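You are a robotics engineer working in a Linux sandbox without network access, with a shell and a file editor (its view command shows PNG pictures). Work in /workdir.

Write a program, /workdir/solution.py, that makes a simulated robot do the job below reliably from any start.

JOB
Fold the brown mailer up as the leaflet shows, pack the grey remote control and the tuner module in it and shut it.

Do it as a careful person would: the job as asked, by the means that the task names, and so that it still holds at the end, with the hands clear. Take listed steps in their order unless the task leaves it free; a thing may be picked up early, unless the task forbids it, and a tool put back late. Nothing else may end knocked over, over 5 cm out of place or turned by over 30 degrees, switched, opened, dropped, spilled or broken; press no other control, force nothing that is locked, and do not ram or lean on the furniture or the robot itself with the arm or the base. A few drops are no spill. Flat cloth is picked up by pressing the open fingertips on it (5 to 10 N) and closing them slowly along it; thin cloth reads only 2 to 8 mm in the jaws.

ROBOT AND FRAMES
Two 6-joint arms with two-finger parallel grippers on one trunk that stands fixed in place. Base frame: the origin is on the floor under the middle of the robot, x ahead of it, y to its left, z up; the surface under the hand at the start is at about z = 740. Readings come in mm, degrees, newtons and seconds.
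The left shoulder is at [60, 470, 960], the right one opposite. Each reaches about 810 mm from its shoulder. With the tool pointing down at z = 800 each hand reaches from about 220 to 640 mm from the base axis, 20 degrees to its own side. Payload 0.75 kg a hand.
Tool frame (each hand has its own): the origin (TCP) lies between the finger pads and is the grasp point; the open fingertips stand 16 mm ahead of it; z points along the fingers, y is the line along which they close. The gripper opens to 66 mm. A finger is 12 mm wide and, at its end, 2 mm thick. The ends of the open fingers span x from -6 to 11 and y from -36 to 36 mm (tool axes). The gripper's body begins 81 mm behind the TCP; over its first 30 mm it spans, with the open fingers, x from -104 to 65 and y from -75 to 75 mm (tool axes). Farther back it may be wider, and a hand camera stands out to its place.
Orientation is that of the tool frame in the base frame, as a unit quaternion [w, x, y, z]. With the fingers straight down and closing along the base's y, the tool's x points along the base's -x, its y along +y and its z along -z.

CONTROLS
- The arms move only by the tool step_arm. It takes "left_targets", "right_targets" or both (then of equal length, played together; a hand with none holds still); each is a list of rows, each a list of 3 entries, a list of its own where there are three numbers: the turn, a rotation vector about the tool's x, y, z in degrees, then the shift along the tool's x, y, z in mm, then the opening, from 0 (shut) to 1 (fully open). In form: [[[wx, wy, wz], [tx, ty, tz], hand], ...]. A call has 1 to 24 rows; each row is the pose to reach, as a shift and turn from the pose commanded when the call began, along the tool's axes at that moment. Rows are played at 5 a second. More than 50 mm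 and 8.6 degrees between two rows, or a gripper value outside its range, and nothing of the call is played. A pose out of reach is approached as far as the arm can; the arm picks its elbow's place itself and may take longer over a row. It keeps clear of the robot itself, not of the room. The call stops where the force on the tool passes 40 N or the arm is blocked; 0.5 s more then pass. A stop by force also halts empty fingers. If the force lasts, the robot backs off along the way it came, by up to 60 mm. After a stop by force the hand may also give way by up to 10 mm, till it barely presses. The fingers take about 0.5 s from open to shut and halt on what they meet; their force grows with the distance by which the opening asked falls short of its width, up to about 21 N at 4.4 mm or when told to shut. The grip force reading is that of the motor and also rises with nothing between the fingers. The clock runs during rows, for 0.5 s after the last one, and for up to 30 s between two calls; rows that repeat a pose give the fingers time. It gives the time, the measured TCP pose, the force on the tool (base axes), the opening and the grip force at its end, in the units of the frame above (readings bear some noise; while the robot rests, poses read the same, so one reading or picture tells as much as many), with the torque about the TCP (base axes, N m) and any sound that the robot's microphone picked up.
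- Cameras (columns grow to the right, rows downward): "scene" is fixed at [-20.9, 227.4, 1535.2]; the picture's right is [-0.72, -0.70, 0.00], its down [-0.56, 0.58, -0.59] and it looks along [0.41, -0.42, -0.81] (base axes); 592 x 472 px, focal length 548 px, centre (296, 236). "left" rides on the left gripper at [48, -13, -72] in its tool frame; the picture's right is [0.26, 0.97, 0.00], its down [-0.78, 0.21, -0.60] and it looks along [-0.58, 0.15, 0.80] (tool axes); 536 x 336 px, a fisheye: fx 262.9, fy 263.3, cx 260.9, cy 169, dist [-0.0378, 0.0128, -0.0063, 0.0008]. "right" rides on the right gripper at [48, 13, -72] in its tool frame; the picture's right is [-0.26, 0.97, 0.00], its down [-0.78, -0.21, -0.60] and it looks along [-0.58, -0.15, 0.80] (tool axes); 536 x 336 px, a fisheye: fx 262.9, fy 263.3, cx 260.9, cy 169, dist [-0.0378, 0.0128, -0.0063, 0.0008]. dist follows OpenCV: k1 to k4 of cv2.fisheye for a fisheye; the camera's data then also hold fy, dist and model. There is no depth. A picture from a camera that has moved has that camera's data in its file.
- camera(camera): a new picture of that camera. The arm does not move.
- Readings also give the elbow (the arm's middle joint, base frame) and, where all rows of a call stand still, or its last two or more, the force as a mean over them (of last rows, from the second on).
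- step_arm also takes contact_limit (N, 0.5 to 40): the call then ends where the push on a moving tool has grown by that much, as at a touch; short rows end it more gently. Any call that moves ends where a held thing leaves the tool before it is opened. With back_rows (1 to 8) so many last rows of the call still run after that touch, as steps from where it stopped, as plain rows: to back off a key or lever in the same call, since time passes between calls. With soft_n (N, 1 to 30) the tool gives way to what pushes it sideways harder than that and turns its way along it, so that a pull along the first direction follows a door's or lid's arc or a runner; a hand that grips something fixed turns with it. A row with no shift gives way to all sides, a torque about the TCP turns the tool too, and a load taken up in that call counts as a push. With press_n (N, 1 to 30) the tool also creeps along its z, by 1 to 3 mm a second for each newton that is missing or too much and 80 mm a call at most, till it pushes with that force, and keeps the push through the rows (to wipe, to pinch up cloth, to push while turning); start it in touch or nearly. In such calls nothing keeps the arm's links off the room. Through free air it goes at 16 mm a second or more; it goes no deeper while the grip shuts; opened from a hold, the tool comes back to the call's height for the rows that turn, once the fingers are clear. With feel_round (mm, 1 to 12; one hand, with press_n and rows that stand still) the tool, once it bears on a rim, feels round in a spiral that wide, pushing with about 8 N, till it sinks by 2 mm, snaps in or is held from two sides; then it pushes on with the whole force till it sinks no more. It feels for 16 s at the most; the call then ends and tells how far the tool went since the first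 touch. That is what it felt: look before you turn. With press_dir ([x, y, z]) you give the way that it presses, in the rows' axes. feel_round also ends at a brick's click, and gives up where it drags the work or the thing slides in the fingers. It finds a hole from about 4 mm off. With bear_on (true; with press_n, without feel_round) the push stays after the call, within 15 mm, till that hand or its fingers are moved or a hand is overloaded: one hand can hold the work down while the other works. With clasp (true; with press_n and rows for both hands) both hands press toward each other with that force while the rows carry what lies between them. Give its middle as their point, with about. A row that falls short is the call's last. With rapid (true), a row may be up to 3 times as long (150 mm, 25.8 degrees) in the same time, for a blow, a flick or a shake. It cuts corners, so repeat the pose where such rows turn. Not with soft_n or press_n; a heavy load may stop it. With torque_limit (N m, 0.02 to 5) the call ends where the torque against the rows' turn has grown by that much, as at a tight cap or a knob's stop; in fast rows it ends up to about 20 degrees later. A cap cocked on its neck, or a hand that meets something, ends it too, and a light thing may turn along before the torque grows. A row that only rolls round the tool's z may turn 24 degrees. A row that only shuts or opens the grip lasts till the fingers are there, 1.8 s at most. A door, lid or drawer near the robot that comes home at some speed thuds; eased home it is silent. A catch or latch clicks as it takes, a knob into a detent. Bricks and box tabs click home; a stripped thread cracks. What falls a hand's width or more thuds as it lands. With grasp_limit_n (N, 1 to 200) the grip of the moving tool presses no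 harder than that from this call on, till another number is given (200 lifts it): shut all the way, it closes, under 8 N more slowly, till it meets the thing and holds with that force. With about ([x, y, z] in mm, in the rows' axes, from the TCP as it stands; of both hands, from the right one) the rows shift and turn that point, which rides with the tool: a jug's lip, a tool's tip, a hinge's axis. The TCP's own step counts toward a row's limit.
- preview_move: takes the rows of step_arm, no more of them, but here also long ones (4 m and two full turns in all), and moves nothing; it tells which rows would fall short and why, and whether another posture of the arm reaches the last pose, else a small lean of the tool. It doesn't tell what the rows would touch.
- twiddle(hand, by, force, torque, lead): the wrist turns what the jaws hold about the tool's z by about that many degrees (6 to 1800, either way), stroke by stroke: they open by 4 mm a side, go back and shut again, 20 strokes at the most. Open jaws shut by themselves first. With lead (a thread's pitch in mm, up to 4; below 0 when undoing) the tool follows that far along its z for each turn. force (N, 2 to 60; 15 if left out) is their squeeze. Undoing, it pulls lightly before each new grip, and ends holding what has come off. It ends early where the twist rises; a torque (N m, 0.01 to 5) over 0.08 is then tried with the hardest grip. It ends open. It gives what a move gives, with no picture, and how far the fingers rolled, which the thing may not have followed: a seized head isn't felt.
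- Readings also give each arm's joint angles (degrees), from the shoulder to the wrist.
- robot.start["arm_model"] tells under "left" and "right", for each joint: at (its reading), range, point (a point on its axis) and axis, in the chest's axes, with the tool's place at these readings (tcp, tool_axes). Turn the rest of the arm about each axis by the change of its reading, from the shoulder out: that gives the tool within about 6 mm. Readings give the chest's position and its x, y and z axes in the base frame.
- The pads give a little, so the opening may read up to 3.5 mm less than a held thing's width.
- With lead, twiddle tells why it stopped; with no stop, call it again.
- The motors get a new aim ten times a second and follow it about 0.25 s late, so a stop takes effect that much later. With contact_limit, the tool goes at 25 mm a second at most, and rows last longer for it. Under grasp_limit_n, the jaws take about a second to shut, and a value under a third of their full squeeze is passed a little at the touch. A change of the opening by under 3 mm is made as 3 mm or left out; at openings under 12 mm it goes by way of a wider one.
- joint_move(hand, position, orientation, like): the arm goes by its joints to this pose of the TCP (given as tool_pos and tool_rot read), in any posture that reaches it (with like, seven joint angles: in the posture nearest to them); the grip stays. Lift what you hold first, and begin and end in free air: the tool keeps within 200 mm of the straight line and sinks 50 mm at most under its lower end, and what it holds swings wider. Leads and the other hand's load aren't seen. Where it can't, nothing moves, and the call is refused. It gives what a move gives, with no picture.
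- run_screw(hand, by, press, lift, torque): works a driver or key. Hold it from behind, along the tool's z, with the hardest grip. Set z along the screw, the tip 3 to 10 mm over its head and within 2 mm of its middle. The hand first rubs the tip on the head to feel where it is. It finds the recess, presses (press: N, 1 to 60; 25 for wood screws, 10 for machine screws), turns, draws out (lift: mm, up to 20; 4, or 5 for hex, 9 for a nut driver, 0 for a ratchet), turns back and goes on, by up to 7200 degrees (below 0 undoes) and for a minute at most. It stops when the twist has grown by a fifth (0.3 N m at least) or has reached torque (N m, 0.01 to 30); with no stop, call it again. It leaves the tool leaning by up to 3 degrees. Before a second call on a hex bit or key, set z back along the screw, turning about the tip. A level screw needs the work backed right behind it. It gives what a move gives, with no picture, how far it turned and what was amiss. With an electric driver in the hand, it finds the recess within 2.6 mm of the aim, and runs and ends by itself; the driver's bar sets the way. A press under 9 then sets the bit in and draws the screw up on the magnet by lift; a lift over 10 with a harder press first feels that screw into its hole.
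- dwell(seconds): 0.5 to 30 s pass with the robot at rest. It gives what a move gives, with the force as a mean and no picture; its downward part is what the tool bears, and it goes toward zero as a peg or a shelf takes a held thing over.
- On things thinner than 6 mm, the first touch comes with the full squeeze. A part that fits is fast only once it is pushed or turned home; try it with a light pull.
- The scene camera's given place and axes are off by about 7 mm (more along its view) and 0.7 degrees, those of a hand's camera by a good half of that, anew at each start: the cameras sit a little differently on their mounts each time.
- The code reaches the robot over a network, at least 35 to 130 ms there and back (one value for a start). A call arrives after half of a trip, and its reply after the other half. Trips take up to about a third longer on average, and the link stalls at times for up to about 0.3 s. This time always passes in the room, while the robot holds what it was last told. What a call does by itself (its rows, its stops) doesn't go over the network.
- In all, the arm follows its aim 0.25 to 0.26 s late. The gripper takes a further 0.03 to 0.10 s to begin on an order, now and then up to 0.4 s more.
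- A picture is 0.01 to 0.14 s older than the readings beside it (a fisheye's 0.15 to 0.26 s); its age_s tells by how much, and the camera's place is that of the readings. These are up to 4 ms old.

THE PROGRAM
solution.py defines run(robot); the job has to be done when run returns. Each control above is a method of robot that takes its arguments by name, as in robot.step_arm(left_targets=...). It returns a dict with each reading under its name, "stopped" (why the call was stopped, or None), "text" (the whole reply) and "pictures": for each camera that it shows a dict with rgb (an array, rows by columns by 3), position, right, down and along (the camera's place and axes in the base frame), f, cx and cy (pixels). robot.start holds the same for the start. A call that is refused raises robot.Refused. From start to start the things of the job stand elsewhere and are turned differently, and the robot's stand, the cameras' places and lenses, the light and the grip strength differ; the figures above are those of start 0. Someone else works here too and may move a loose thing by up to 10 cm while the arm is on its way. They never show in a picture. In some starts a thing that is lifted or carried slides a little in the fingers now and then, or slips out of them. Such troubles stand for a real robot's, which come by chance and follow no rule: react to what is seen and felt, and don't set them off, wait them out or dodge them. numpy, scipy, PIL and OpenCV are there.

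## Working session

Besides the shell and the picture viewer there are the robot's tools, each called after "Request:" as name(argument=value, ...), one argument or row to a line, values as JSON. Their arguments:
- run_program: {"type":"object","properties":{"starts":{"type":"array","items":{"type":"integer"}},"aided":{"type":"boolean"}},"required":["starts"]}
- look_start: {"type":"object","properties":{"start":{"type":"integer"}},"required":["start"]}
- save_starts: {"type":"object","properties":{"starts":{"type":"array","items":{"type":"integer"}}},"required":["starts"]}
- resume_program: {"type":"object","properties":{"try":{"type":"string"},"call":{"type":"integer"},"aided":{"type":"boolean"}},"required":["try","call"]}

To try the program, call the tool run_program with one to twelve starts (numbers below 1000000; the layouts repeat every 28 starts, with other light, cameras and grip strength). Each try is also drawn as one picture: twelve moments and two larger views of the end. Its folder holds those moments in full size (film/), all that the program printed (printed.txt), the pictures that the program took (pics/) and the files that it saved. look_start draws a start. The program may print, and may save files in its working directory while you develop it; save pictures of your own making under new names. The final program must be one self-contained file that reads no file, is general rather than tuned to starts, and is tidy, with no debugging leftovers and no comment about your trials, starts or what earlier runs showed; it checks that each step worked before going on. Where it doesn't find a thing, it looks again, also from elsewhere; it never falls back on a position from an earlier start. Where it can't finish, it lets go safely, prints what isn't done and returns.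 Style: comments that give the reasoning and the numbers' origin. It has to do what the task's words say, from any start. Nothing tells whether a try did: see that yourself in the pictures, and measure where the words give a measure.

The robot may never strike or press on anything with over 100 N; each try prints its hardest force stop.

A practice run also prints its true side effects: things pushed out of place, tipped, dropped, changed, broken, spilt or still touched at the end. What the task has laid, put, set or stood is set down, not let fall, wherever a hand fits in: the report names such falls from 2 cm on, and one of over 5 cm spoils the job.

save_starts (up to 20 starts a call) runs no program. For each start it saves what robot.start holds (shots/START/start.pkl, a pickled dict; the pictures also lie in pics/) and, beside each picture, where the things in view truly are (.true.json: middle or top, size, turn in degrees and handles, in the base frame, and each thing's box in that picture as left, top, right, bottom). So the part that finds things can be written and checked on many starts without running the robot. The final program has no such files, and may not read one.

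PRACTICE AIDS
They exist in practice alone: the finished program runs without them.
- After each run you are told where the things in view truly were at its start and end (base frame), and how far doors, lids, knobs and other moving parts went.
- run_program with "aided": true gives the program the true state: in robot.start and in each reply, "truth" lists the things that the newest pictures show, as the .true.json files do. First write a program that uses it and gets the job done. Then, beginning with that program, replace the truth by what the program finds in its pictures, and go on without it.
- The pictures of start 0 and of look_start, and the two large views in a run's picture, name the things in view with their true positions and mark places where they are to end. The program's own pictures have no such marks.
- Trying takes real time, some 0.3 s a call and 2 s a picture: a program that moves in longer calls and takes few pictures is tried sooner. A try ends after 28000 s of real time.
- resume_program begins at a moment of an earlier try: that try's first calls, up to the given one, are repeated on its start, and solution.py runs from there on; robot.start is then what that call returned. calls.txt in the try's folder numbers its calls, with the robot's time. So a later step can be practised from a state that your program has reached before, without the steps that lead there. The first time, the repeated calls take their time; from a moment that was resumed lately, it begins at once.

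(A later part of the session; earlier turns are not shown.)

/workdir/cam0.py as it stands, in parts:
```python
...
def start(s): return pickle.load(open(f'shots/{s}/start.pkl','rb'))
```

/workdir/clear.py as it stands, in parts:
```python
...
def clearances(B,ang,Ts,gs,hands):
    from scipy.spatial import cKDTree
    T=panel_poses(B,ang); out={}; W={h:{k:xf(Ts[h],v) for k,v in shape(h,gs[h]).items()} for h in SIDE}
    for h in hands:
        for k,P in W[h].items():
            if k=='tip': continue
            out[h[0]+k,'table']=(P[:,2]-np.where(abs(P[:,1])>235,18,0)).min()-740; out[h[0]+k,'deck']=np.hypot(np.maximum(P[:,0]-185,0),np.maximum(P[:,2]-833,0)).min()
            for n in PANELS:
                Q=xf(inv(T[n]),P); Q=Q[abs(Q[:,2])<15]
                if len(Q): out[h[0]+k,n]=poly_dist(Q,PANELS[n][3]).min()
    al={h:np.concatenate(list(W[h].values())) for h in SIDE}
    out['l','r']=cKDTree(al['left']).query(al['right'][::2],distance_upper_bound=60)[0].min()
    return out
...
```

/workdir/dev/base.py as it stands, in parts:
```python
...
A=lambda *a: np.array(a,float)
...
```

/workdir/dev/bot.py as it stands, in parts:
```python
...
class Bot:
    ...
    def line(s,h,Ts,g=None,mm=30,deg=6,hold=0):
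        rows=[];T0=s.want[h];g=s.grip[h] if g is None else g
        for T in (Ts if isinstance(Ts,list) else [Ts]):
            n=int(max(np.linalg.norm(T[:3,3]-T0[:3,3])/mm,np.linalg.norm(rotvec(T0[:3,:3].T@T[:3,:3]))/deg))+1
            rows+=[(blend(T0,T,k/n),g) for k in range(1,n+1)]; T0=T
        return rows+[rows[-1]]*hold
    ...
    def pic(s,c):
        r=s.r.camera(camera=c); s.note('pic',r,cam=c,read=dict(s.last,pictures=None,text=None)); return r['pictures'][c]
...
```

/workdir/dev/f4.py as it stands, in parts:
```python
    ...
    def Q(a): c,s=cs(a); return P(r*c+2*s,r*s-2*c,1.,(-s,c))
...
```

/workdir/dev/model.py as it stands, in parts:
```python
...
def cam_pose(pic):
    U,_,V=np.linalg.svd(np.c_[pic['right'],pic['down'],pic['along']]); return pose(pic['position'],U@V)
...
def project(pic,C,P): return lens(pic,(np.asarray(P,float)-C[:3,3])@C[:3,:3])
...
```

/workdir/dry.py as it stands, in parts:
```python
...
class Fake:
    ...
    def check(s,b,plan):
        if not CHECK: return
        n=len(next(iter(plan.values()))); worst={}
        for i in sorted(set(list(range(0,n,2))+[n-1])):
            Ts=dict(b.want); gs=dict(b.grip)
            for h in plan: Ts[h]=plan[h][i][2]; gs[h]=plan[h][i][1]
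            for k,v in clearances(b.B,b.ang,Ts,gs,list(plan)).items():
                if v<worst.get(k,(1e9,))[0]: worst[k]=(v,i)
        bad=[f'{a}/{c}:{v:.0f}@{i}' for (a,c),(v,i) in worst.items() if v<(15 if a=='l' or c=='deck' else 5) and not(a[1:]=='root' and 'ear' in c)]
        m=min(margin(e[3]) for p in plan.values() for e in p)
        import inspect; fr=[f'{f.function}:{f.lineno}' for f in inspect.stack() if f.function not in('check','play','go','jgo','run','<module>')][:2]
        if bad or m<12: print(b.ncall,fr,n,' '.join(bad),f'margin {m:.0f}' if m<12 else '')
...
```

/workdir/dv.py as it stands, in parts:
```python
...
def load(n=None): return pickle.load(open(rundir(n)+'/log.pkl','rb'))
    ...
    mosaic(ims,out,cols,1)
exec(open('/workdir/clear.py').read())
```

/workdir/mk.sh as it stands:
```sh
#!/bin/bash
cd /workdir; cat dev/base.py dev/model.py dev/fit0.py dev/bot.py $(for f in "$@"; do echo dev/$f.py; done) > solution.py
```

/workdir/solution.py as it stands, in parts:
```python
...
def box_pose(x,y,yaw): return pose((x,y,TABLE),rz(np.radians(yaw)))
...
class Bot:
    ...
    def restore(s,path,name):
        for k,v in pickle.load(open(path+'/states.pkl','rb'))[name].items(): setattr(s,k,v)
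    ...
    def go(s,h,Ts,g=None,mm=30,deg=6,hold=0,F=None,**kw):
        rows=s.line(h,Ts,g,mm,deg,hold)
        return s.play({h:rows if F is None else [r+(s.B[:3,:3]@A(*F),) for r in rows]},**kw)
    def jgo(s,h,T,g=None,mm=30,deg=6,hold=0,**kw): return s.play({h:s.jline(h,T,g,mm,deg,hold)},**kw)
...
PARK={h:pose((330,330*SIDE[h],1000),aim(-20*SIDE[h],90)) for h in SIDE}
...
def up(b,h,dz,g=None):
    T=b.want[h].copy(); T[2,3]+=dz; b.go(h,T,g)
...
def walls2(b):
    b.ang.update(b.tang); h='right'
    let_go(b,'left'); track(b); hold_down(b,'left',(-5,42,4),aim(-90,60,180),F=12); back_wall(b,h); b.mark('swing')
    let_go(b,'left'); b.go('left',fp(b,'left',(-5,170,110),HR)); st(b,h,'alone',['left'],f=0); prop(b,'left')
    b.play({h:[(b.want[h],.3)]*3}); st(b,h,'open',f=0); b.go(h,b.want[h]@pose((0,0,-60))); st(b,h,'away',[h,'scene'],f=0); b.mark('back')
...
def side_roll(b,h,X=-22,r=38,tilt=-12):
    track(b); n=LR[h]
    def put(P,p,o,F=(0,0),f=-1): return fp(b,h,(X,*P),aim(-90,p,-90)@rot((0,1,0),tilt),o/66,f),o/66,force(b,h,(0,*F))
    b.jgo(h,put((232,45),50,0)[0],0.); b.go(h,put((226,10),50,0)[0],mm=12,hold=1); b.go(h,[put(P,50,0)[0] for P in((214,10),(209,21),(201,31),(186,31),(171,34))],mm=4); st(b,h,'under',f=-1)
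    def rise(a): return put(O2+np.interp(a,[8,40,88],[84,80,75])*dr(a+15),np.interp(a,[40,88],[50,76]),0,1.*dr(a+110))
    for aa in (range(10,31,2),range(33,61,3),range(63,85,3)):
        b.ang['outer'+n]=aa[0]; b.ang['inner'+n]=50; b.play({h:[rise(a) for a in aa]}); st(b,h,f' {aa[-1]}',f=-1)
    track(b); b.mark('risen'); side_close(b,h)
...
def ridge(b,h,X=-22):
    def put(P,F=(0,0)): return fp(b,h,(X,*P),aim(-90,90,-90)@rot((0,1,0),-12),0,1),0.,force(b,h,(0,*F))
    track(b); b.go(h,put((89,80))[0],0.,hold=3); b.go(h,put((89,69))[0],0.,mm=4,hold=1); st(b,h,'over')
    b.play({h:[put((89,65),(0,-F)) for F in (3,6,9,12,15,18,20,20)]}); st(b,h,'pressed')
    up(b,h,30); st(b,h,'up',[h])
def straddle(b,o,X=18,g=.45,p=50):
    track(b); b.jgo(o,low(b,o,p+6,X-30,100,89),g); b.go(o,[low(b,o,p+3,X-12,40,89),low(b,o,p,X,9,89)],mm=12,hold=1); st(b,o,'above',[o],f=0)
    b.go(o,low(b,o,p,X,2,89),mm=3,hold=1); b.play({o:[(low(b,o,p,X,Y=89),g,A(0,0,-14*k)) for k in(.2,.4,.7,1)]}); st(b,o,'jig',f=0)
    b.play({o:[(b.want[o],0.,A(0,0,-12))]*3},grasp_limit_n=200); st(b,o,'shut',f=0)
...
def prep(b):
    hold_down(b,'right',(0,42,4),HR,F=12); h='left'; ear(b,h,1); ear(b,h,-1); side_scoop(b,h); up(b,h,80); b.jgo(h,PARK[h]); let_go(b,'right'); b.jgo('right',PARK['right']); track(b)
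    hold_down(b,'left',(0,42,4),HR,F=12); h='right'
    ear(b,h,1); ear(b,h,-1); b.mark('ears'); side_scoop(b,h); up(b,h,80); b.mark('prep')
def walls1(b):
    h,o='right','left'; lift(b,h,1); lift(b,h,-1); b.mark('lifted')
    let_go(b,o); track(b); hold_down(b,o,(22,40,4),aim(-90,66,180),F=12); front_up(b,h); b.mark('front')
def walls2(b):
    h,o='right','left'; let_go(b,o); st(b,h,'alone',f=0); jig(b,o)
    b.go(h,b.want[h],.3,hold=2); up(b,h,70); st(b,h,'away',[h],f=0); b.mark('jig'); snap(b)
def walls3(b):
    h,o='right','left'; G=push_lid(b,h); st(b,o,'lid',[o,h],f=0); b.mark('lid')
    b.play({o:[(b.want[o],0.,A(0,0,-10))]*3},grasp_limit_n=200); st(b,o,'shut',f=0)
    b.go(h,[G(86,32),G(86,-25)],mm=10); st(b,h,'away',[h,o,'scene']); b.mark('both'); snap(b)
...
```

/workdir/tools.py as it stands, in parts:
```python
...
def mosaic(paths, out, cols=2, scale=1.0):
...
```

View /workdir/v/a.png

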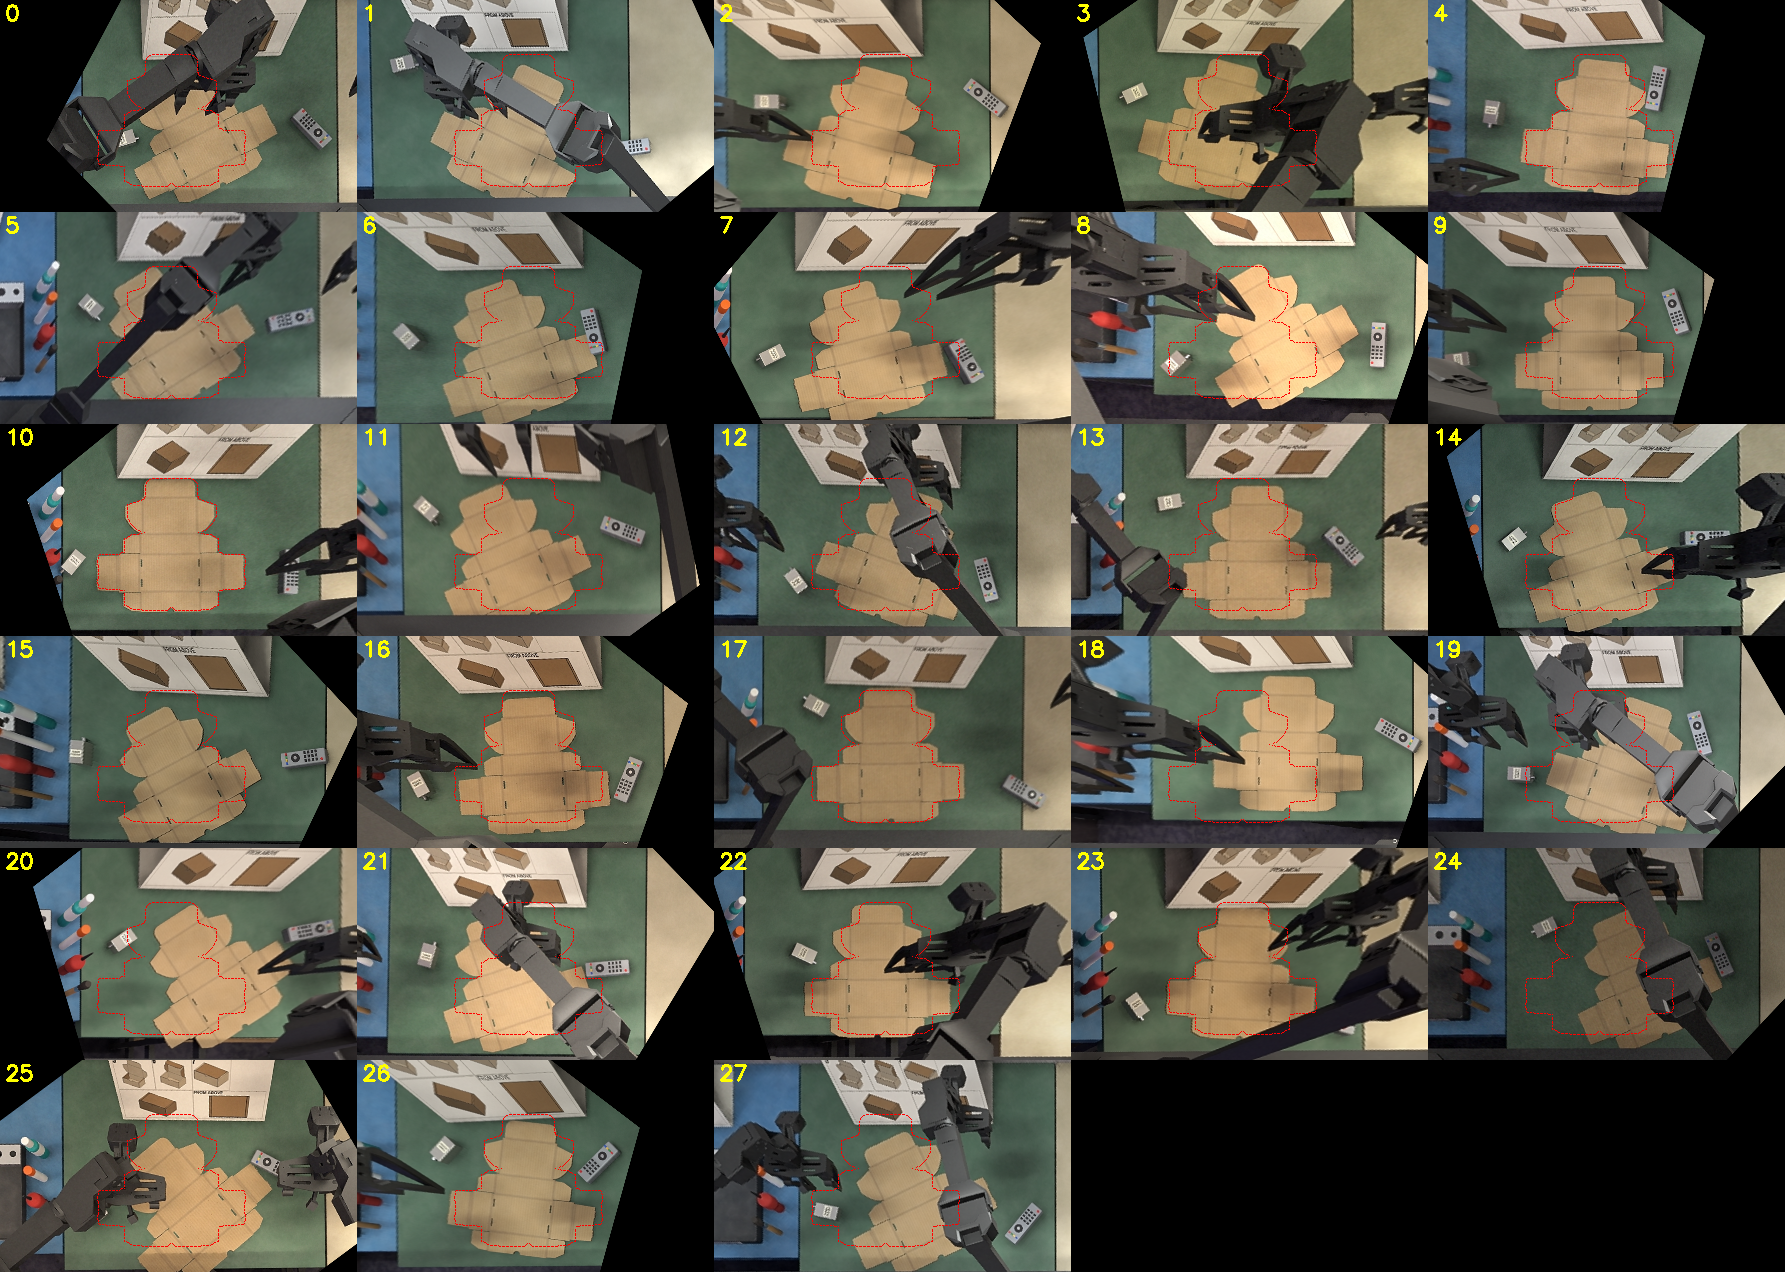

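```bash
cd /workdir && cat > dev/m.py <<'EOF'
def main(b):
    import os
    b.restore('/workdir/runs/008_start10','cal'); b.B=b.tB=box_pose(float(os.environ['BX']),0,0); b.ang={}; b.tang={}
    b.note=lambda *a,**k:setattr(b,'ncall',b.ncall+1)
    prep(b); walls1(b); walls2(b); walls3(b); b.ang.update(back=90,front=90); h,o='right','left'
    side_roll(b,h); ridge(b,h); b.ang.update(outerR=90,topR=90,innerR=90); b.go(o,b.want[o],.4,F=(0,0,0)); up(b,o,90); b.jgo(o,PARK[o]); straddle(b,h); side_roll(b,o); ridge(b,o)
EOF
./mk.sh hl f1 f2 f3 f4 f5 m; for x in 340 372; do echo == $x; BX=$x python3 dry.py 10 8 cal | grep -E "deck|margin|l/r|Error|ok" | sed -E "s/[lr](root|body)\/(b?ear|fear|outer|inner|top|front|back|lid|wing|floor|tuck)[LR]?:-?[0-9]+@[0-9]+ ?//g" | cut -c1-130; done; tail -3 runs/056_start10/solution.py | cut -c1-400; tail -3 runs/062_start10/solution.py | cut -c1-400
```

```text
== 340
61 ['scoop:392', 'ear:483'] 6 lbody/deck:11@5 
62 ['scoop:392', 'ear:483'] 7 lbody/deck:10@2 
63 ['scoop:394', 'ear:483'] 3 lbody/deck:10@0 
64 ['scoop:396', 'ear:483'] 21 lbody/deck:10@0 
69 ['fold:381', 'ear:484'] 6 lbody/deck:11@4 
108 ['scoop:392', 'ear:483'] 6 rbody/deck:11@5 
109 ['scoop:392', 'ear:483'] 7 rbody/deck:10@2 
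110 ['scoop:394', 'ear:483'] 3 rbody/deck:10@0 
111 ['scoop:396', 'ear:483'] 21 rbody/deck:10@0 
116 ['fold:381', 'ear:484'] 6 rbody/deck:11@4 
141 ['lift:491', 'walls1:523'] 6 rbody/deck:0@4 
142 ['lift:491', 'walls1:523'] 3 rbody/deck:0@0 
143 ['lift:493', 'walls1:523'] 9 rbody/deck:0@0 
153 ['front_up:497', 'walls1:524'] 16  margin 9
154 ['front_up:497', 'walls1:524'] 7 rroot/deck:0@4 rbody/deck:4@6 margin 7
155 ['front_up:497', 'walls1:524'] 4 rroot/deck:0@0 rbody/deck:4@0 margin 8
156 ['front_up:502', 'walls1:524'] 9 rroot/deck:8@0 rbody/deck:4@0 margin 9
165 ['jig:507', 'walls2:526'] 10 lbody/deck:0@2 
167 ['jig:508', 'walls2:526'] 4 lbody/deck:1@0 
168 ['jig:508', 'walls2:526'] 4 lbody/deck:3@0 
174 ['push_lid:514', 'walls3:529'] 10  margin 12
181 ['walls3:530', 'main:617'] 3 lbody/deck:3@0 
190 ['side_roll:458', 'main:618'] 10 margin 8
191 ['side_roll:458', 'main:618'] 8 margin 11
211 ['main:618'] 1 lbody/deck:3@0 
212 ['up:359', 'main:618'] 4 lbody/deck:3@0 
217 ['straddle:479', 'main:618'] 10 rbody/deck:0@4 
219 ['straddle:480', 'main:618'] 4 rbody/deck:0@0 
220 ['straddle:480', 'main:618'] 4 rbody/deck:0@0 
221 ['straddle:481', 'main:618'] 3 rbody/deck:0@0 
225 ['side_roll:458', 'main:618'] 11 margin 11
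226 ['side_roll:458', 'main:618'] 13 margin 1
227 ['side_roll:458', 'main:618'] 8 margin 4
232 ['side_close:468', 'side_roll:459'] 4 l/r:14@3 
233 ['side_close:468', 'side_roll:459'] 4 l/r:12@3 
234 ['side_close:468', 'side_roll:459'] 4 l/r:14@0 
dry ok 180 calls
== 372
104 ['fold:385', 'ear:484'] 9  margin 11
133 ['lift:491', 'walls1:523'] 6  margin 10
134 ['lift:491', 'walls1:523'] 3  margin 10
141 ['lift:491', 'walls1:523'] 6 rbody/deck:4@4 
142 ['lift:491', 'walls1:523'] 3 rbody/deck:4@0 
143 ['lift:493', 'walls1:523'] 9 rbody/deck:12@0 
154 ['front_up:497', 'walls1:524'] 7 rbody/deck:11@6 margin 11
155 ['front_up:497', 'walls1:524'] 4 rbody/deck:14@0 margin 12
165 ['jig:507', 'walls2:526'] 10 lbody/deck:12@2 
174 ['push_lid:514', 'walls3:529'] 10  margin 5
176 ['push_lid:516', 'walls3:529'] 10  margin 7
190 ['side_roll:458', 'main:618'] 10 margin 12
226 ['side_roll:458', 'main:618'] 10 margin 4
227 ['side_roll:458', 'main:618'] 8 margin 7
232 ['side_close:468', 'side_roll:459'] 4 l/r:14@3 
233 ['side_close:468', 'side_roll:459'] 4 l/r:12@3 
234 ['side_close:468', 'side_roll:459'] 4 l/r:14@0 
dry ok 180 calls
    up(b,h,50); b.jgo(h,PARK[h]); up(b,o,40); straddle(b,o); b.mark('held'); snap(b)
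    side_roll(b,h); ridge(b,h); b.mark('seated'); snap(b)
    up(b,h,60); b.go(o,b.want[o],.45,hold=2); b.go(o,[low(b,o,53,6,40,89),low(b,o,56,-12,110,89)],mm=12); st(b,o,'free',[o,'scene']); b.mark('free')
    b.restore('/workdir/runs/058_start10','risen'); b.ang.update(b.tang); h,o='left','right'; track(b)
    side_close(b,h); ridge(b,h); b.mark('seated'); b.ang.update(outerL=90,topL=85,innerL=95)
    up(b,h,60); b.jgo(h,PARK[h]); b.go(o,b.want[o],.45,hold=2); b.go(o,[low(b,o,53,6,40,89),low(b,o,56,-12,110,89)],mm=12); st(b,o,'free'); b.jgo(o,PARK[o]); b.mark('free')
```

```bash
cd /workdir && python3 - <<'EOF'
from dv import *
st=pickle.load(open('shots/27/start.pkl','rb')); pic=st['pictures']['scene']; C=cam_pose(pic)
f=pic['rgb'].astype(float); w=((f.min(-1)>150)&(np.ptp(f,axis=-1)<45)).astype(np.uint8)
im=cv2.resize(pic['rgb'][50:270,320:520,::-1],None,fx=3,fy=3,interpolation=cv2.INTER_CUBIC)
for y in (-130,170):
  for lean,col in((30,(0,0,255)),(40,(0,255,0)),(50,(255,0,0))):
    P=A(*[(632+t*np.sin(np.radians(lean)),y,740+t*np.cos(np.radians(lean))) for t in np.arange(0,260,10)])
    for u in (project(pic,C,P)-[320,50])*3: cv2.circle(im,tuple(u.astype(int)),1,col,-1)
cv2.imwrite('v/a.png',im)
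EOF
```

```text
(no output)
```

View /workdir/v/a.png

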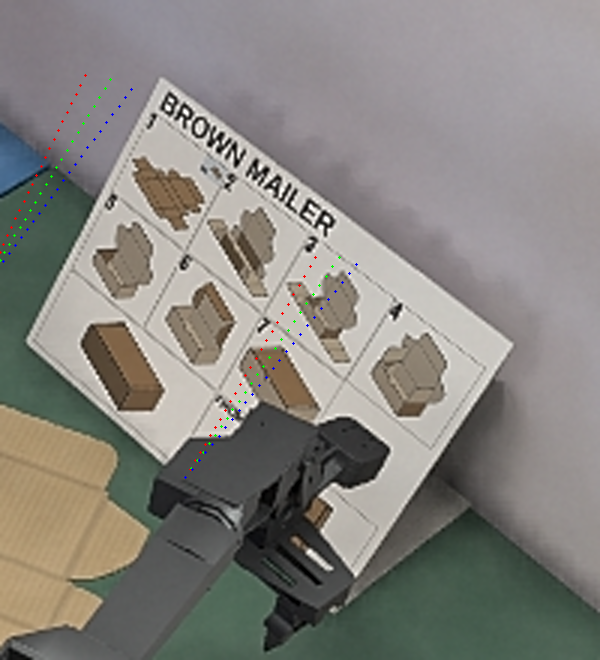

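```bash
cd /workdir && python3 - <<'EOF'
s=open('clear.py').read()
s=s.replace("            if k=='tip': continue\n","            Q=P[abs(P[:,1])<260]; out[h[0]+k,'leaf']=((float(os.environ.get('LEAF',660))-Q[:,0])*.866+(Q[:,2]-740)*.5).min() if len(Q) else 99\n            if k=='tip': continue\n")
open('clear.py','w').write(s)
s=open('dry.py').read().replace("or c=='deck'","or c in('deck','leaf')"); open('dry.py','w').write(s)
EOF
for x in 365; do echo == $x; LEAF=630 BX=$x python3 dry.py 10 8 cal | grep -E "deck|leaf|Error|ok" | sed -E "s/[lr](root|body)\/(b?ear|fear|outer|inner|top|front|back|lid|wing|floor|tuck)[LR]?:-?[0-9]+@[0-9]+ ?//g" | cut -c1-130; done; grep -h -E "lifted|lift 5|^back" runs/04[5-7]_start10/say.txt | cut -c1-140; grep -h -E "under|lid [0-9]" runs/047_start10/say.txt | cut -c1-140
```

```text
== 365
141 ['lift:491', 'walls1:523'] 6 rbody/deck:0@5 
142 ['lift:491', 'walls1:523'] 3 rbody/deck:0@0 
143 ['lift:493', 'walls1:523'] 9 rbody/deck:5@0 
154 ['front_up:497', 'walls1:524'] 7 rbody/deck:5@6 margin 11
155 ['front_up:497', 'walls1:524'] 4 rbody/deck:8@0 margin 11
165 ['jig:507', 'walls2:526'] 10 lbody/deck:8@2 
174 ['push_lid:514', 'walls3:529'] 10 rbody/leaf:1@6 margin 7
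176 ['push_lid:516', 'walls3:529'] 10 rbody/leaf:8@0 margin 9
217 ['straddle:479', 'main:618'] 10 rbody/deck:10@4 
dry ok 180 calls
lift 54 r #137 tip [59.3 94.7 42.8] F [3 0 2] w 2.2 back=38 bearR=89 B [371.  -4.] -3
back r #138 tip [71.6 95.5 36.4] F [-3 -6 -2] w 2.2 back=18 B [371.  -4.] -3
lifted r #140 tip [ 70.4  94.1 105.7] F [ 0  0 -4] w 20.2 back=12 bearR=87 B [370.  -4.] -3
lift 54 r #145 tip [-54.2  88.9  39. ] F [-9 -9  5] w 2.2 fearR=92 front=46 B [371.  -4.] -3
back r #146 tip [-66.9  88.6  37.7] F [1 4 0] w 2.2 front=26 B [371.  -4.] -3
lifted r #148 tip [-64.2  90.5 105.9] F [ 0  0 -5] w 20.2 fearR=85 front=20 B [371.  -4.] -3
MARK lifted call 148
under r #176 tip [255.8  62.3  19.1] F [-10  -5   4] w 66.1 tuck=-1 B [377. -15.] -4
lid 42 r #177 tip [223.7  53.6 116.4] F [11  5 -5] w 66.1 fearL=76 outerL=1 back=32 lid=7 tuck=0 B [380. -14.] -3
lid 73 r #178 tip [138.7  55.8 190.1] F [ 9  5 -4] w 66.1 outerL=2 back=62 lid=10 tuck=1 B [380. -14.] -3
lid 96 r #179 tip [ 56.4  55.1 209.3] F [ 7  5 -2] w 66.1 back=86 lid=9 B [379. -15.] -3
under r #189 tip [-22.  170.8  34. ] F [-1 -3 -5] w 0.0 fearL=90 outerR=8 topR=12 innerR=49 front=87 back=85 bearL=92 B [383. -12.] -1
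```

```bash
cd /workdir && python3 - <<'EOF'
from dv import *
H=np.zeros((3,300,300)); rows=[]
for s in range(40):
    st=pickle.load(open(f'shots/{s}/start.pkl','rb'))
    for k,(c,pic) in enumerate(sorted(st['pictures'].items())):
        f=cv2.GaussianBlur(pic['rgb'].astype(np.float32),(0,0),1.2)+4; a=np.log(f[...,0]/f[...,1]); bb=np.log(f[...,1]/f[...,2]); v=f.max(-1)
        m=v>50; card=m&(a>.08)&(bb>.12)&(bb<.6)&(a<.5); mat=m&(a<-.12)&(bb>0)
        if card.sum()>4000 and mat.sum()>4000: rows.append((k,*[np.median(x[z]) for z in(card,mat) for x in(a,bb,v)]))
        H[0 if c=='scene' else 1]+=np.histogram2d(bb[m],a[m],300,[[-.7,.8],[-.8,.7]])[0]
        if c!='scene': m=(v<=50)&(v>14); H[2]+=np.histogram2d(bb[m],a[m],300,[[-.7,.8],[-.8,.7]])[0]
rows=np.array(rows); np.set_printoptions(precision=2,suppress=True)
for k in (0,1,2): r=rows[rows[:,0]==k][:,1:]; print(k,len(r),r.min(0),r.mean(0),r.max(0))
ims=[]
for h in H:
    im=cv2.applyColorMap((np.log1p(h)/np.log1p(h).max()*255).astype(np.uint8),cv2.COLORMAP_INFERNO); cv2.line(im,(160,0),(160,299),(255,255,255)); cv2.line(im,(0,140),(299,140),(255,255,255)); ims.append(im)
mosaic(ims,'v/a.png',3,1.3)
EOF
```

```text
0 34 [ 0.1   0.16 82.31 -0.25  0.1  81.27] [  0.16   0.27 204.53  -0.19   0.17 125.41] [  0.24   0.36 247.28  -0.13   0.26 204.03]
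1 40 [  0.09   0.18 152.72  -0.26   0.1   84.7 ] [  0.15   0.26 187.12  -0.19   0.19 109.64] [  0.2    0.34 236.95  -0.14   0.26 143.98]
2 40 [  0.09   0.17 108.41  -0.27   0.11  66.11] [  0.14   0.25 173.34  -0.19   0.19 100.93] [  0.2    0.33 249.66  -0.13   0.29 141.39]
```

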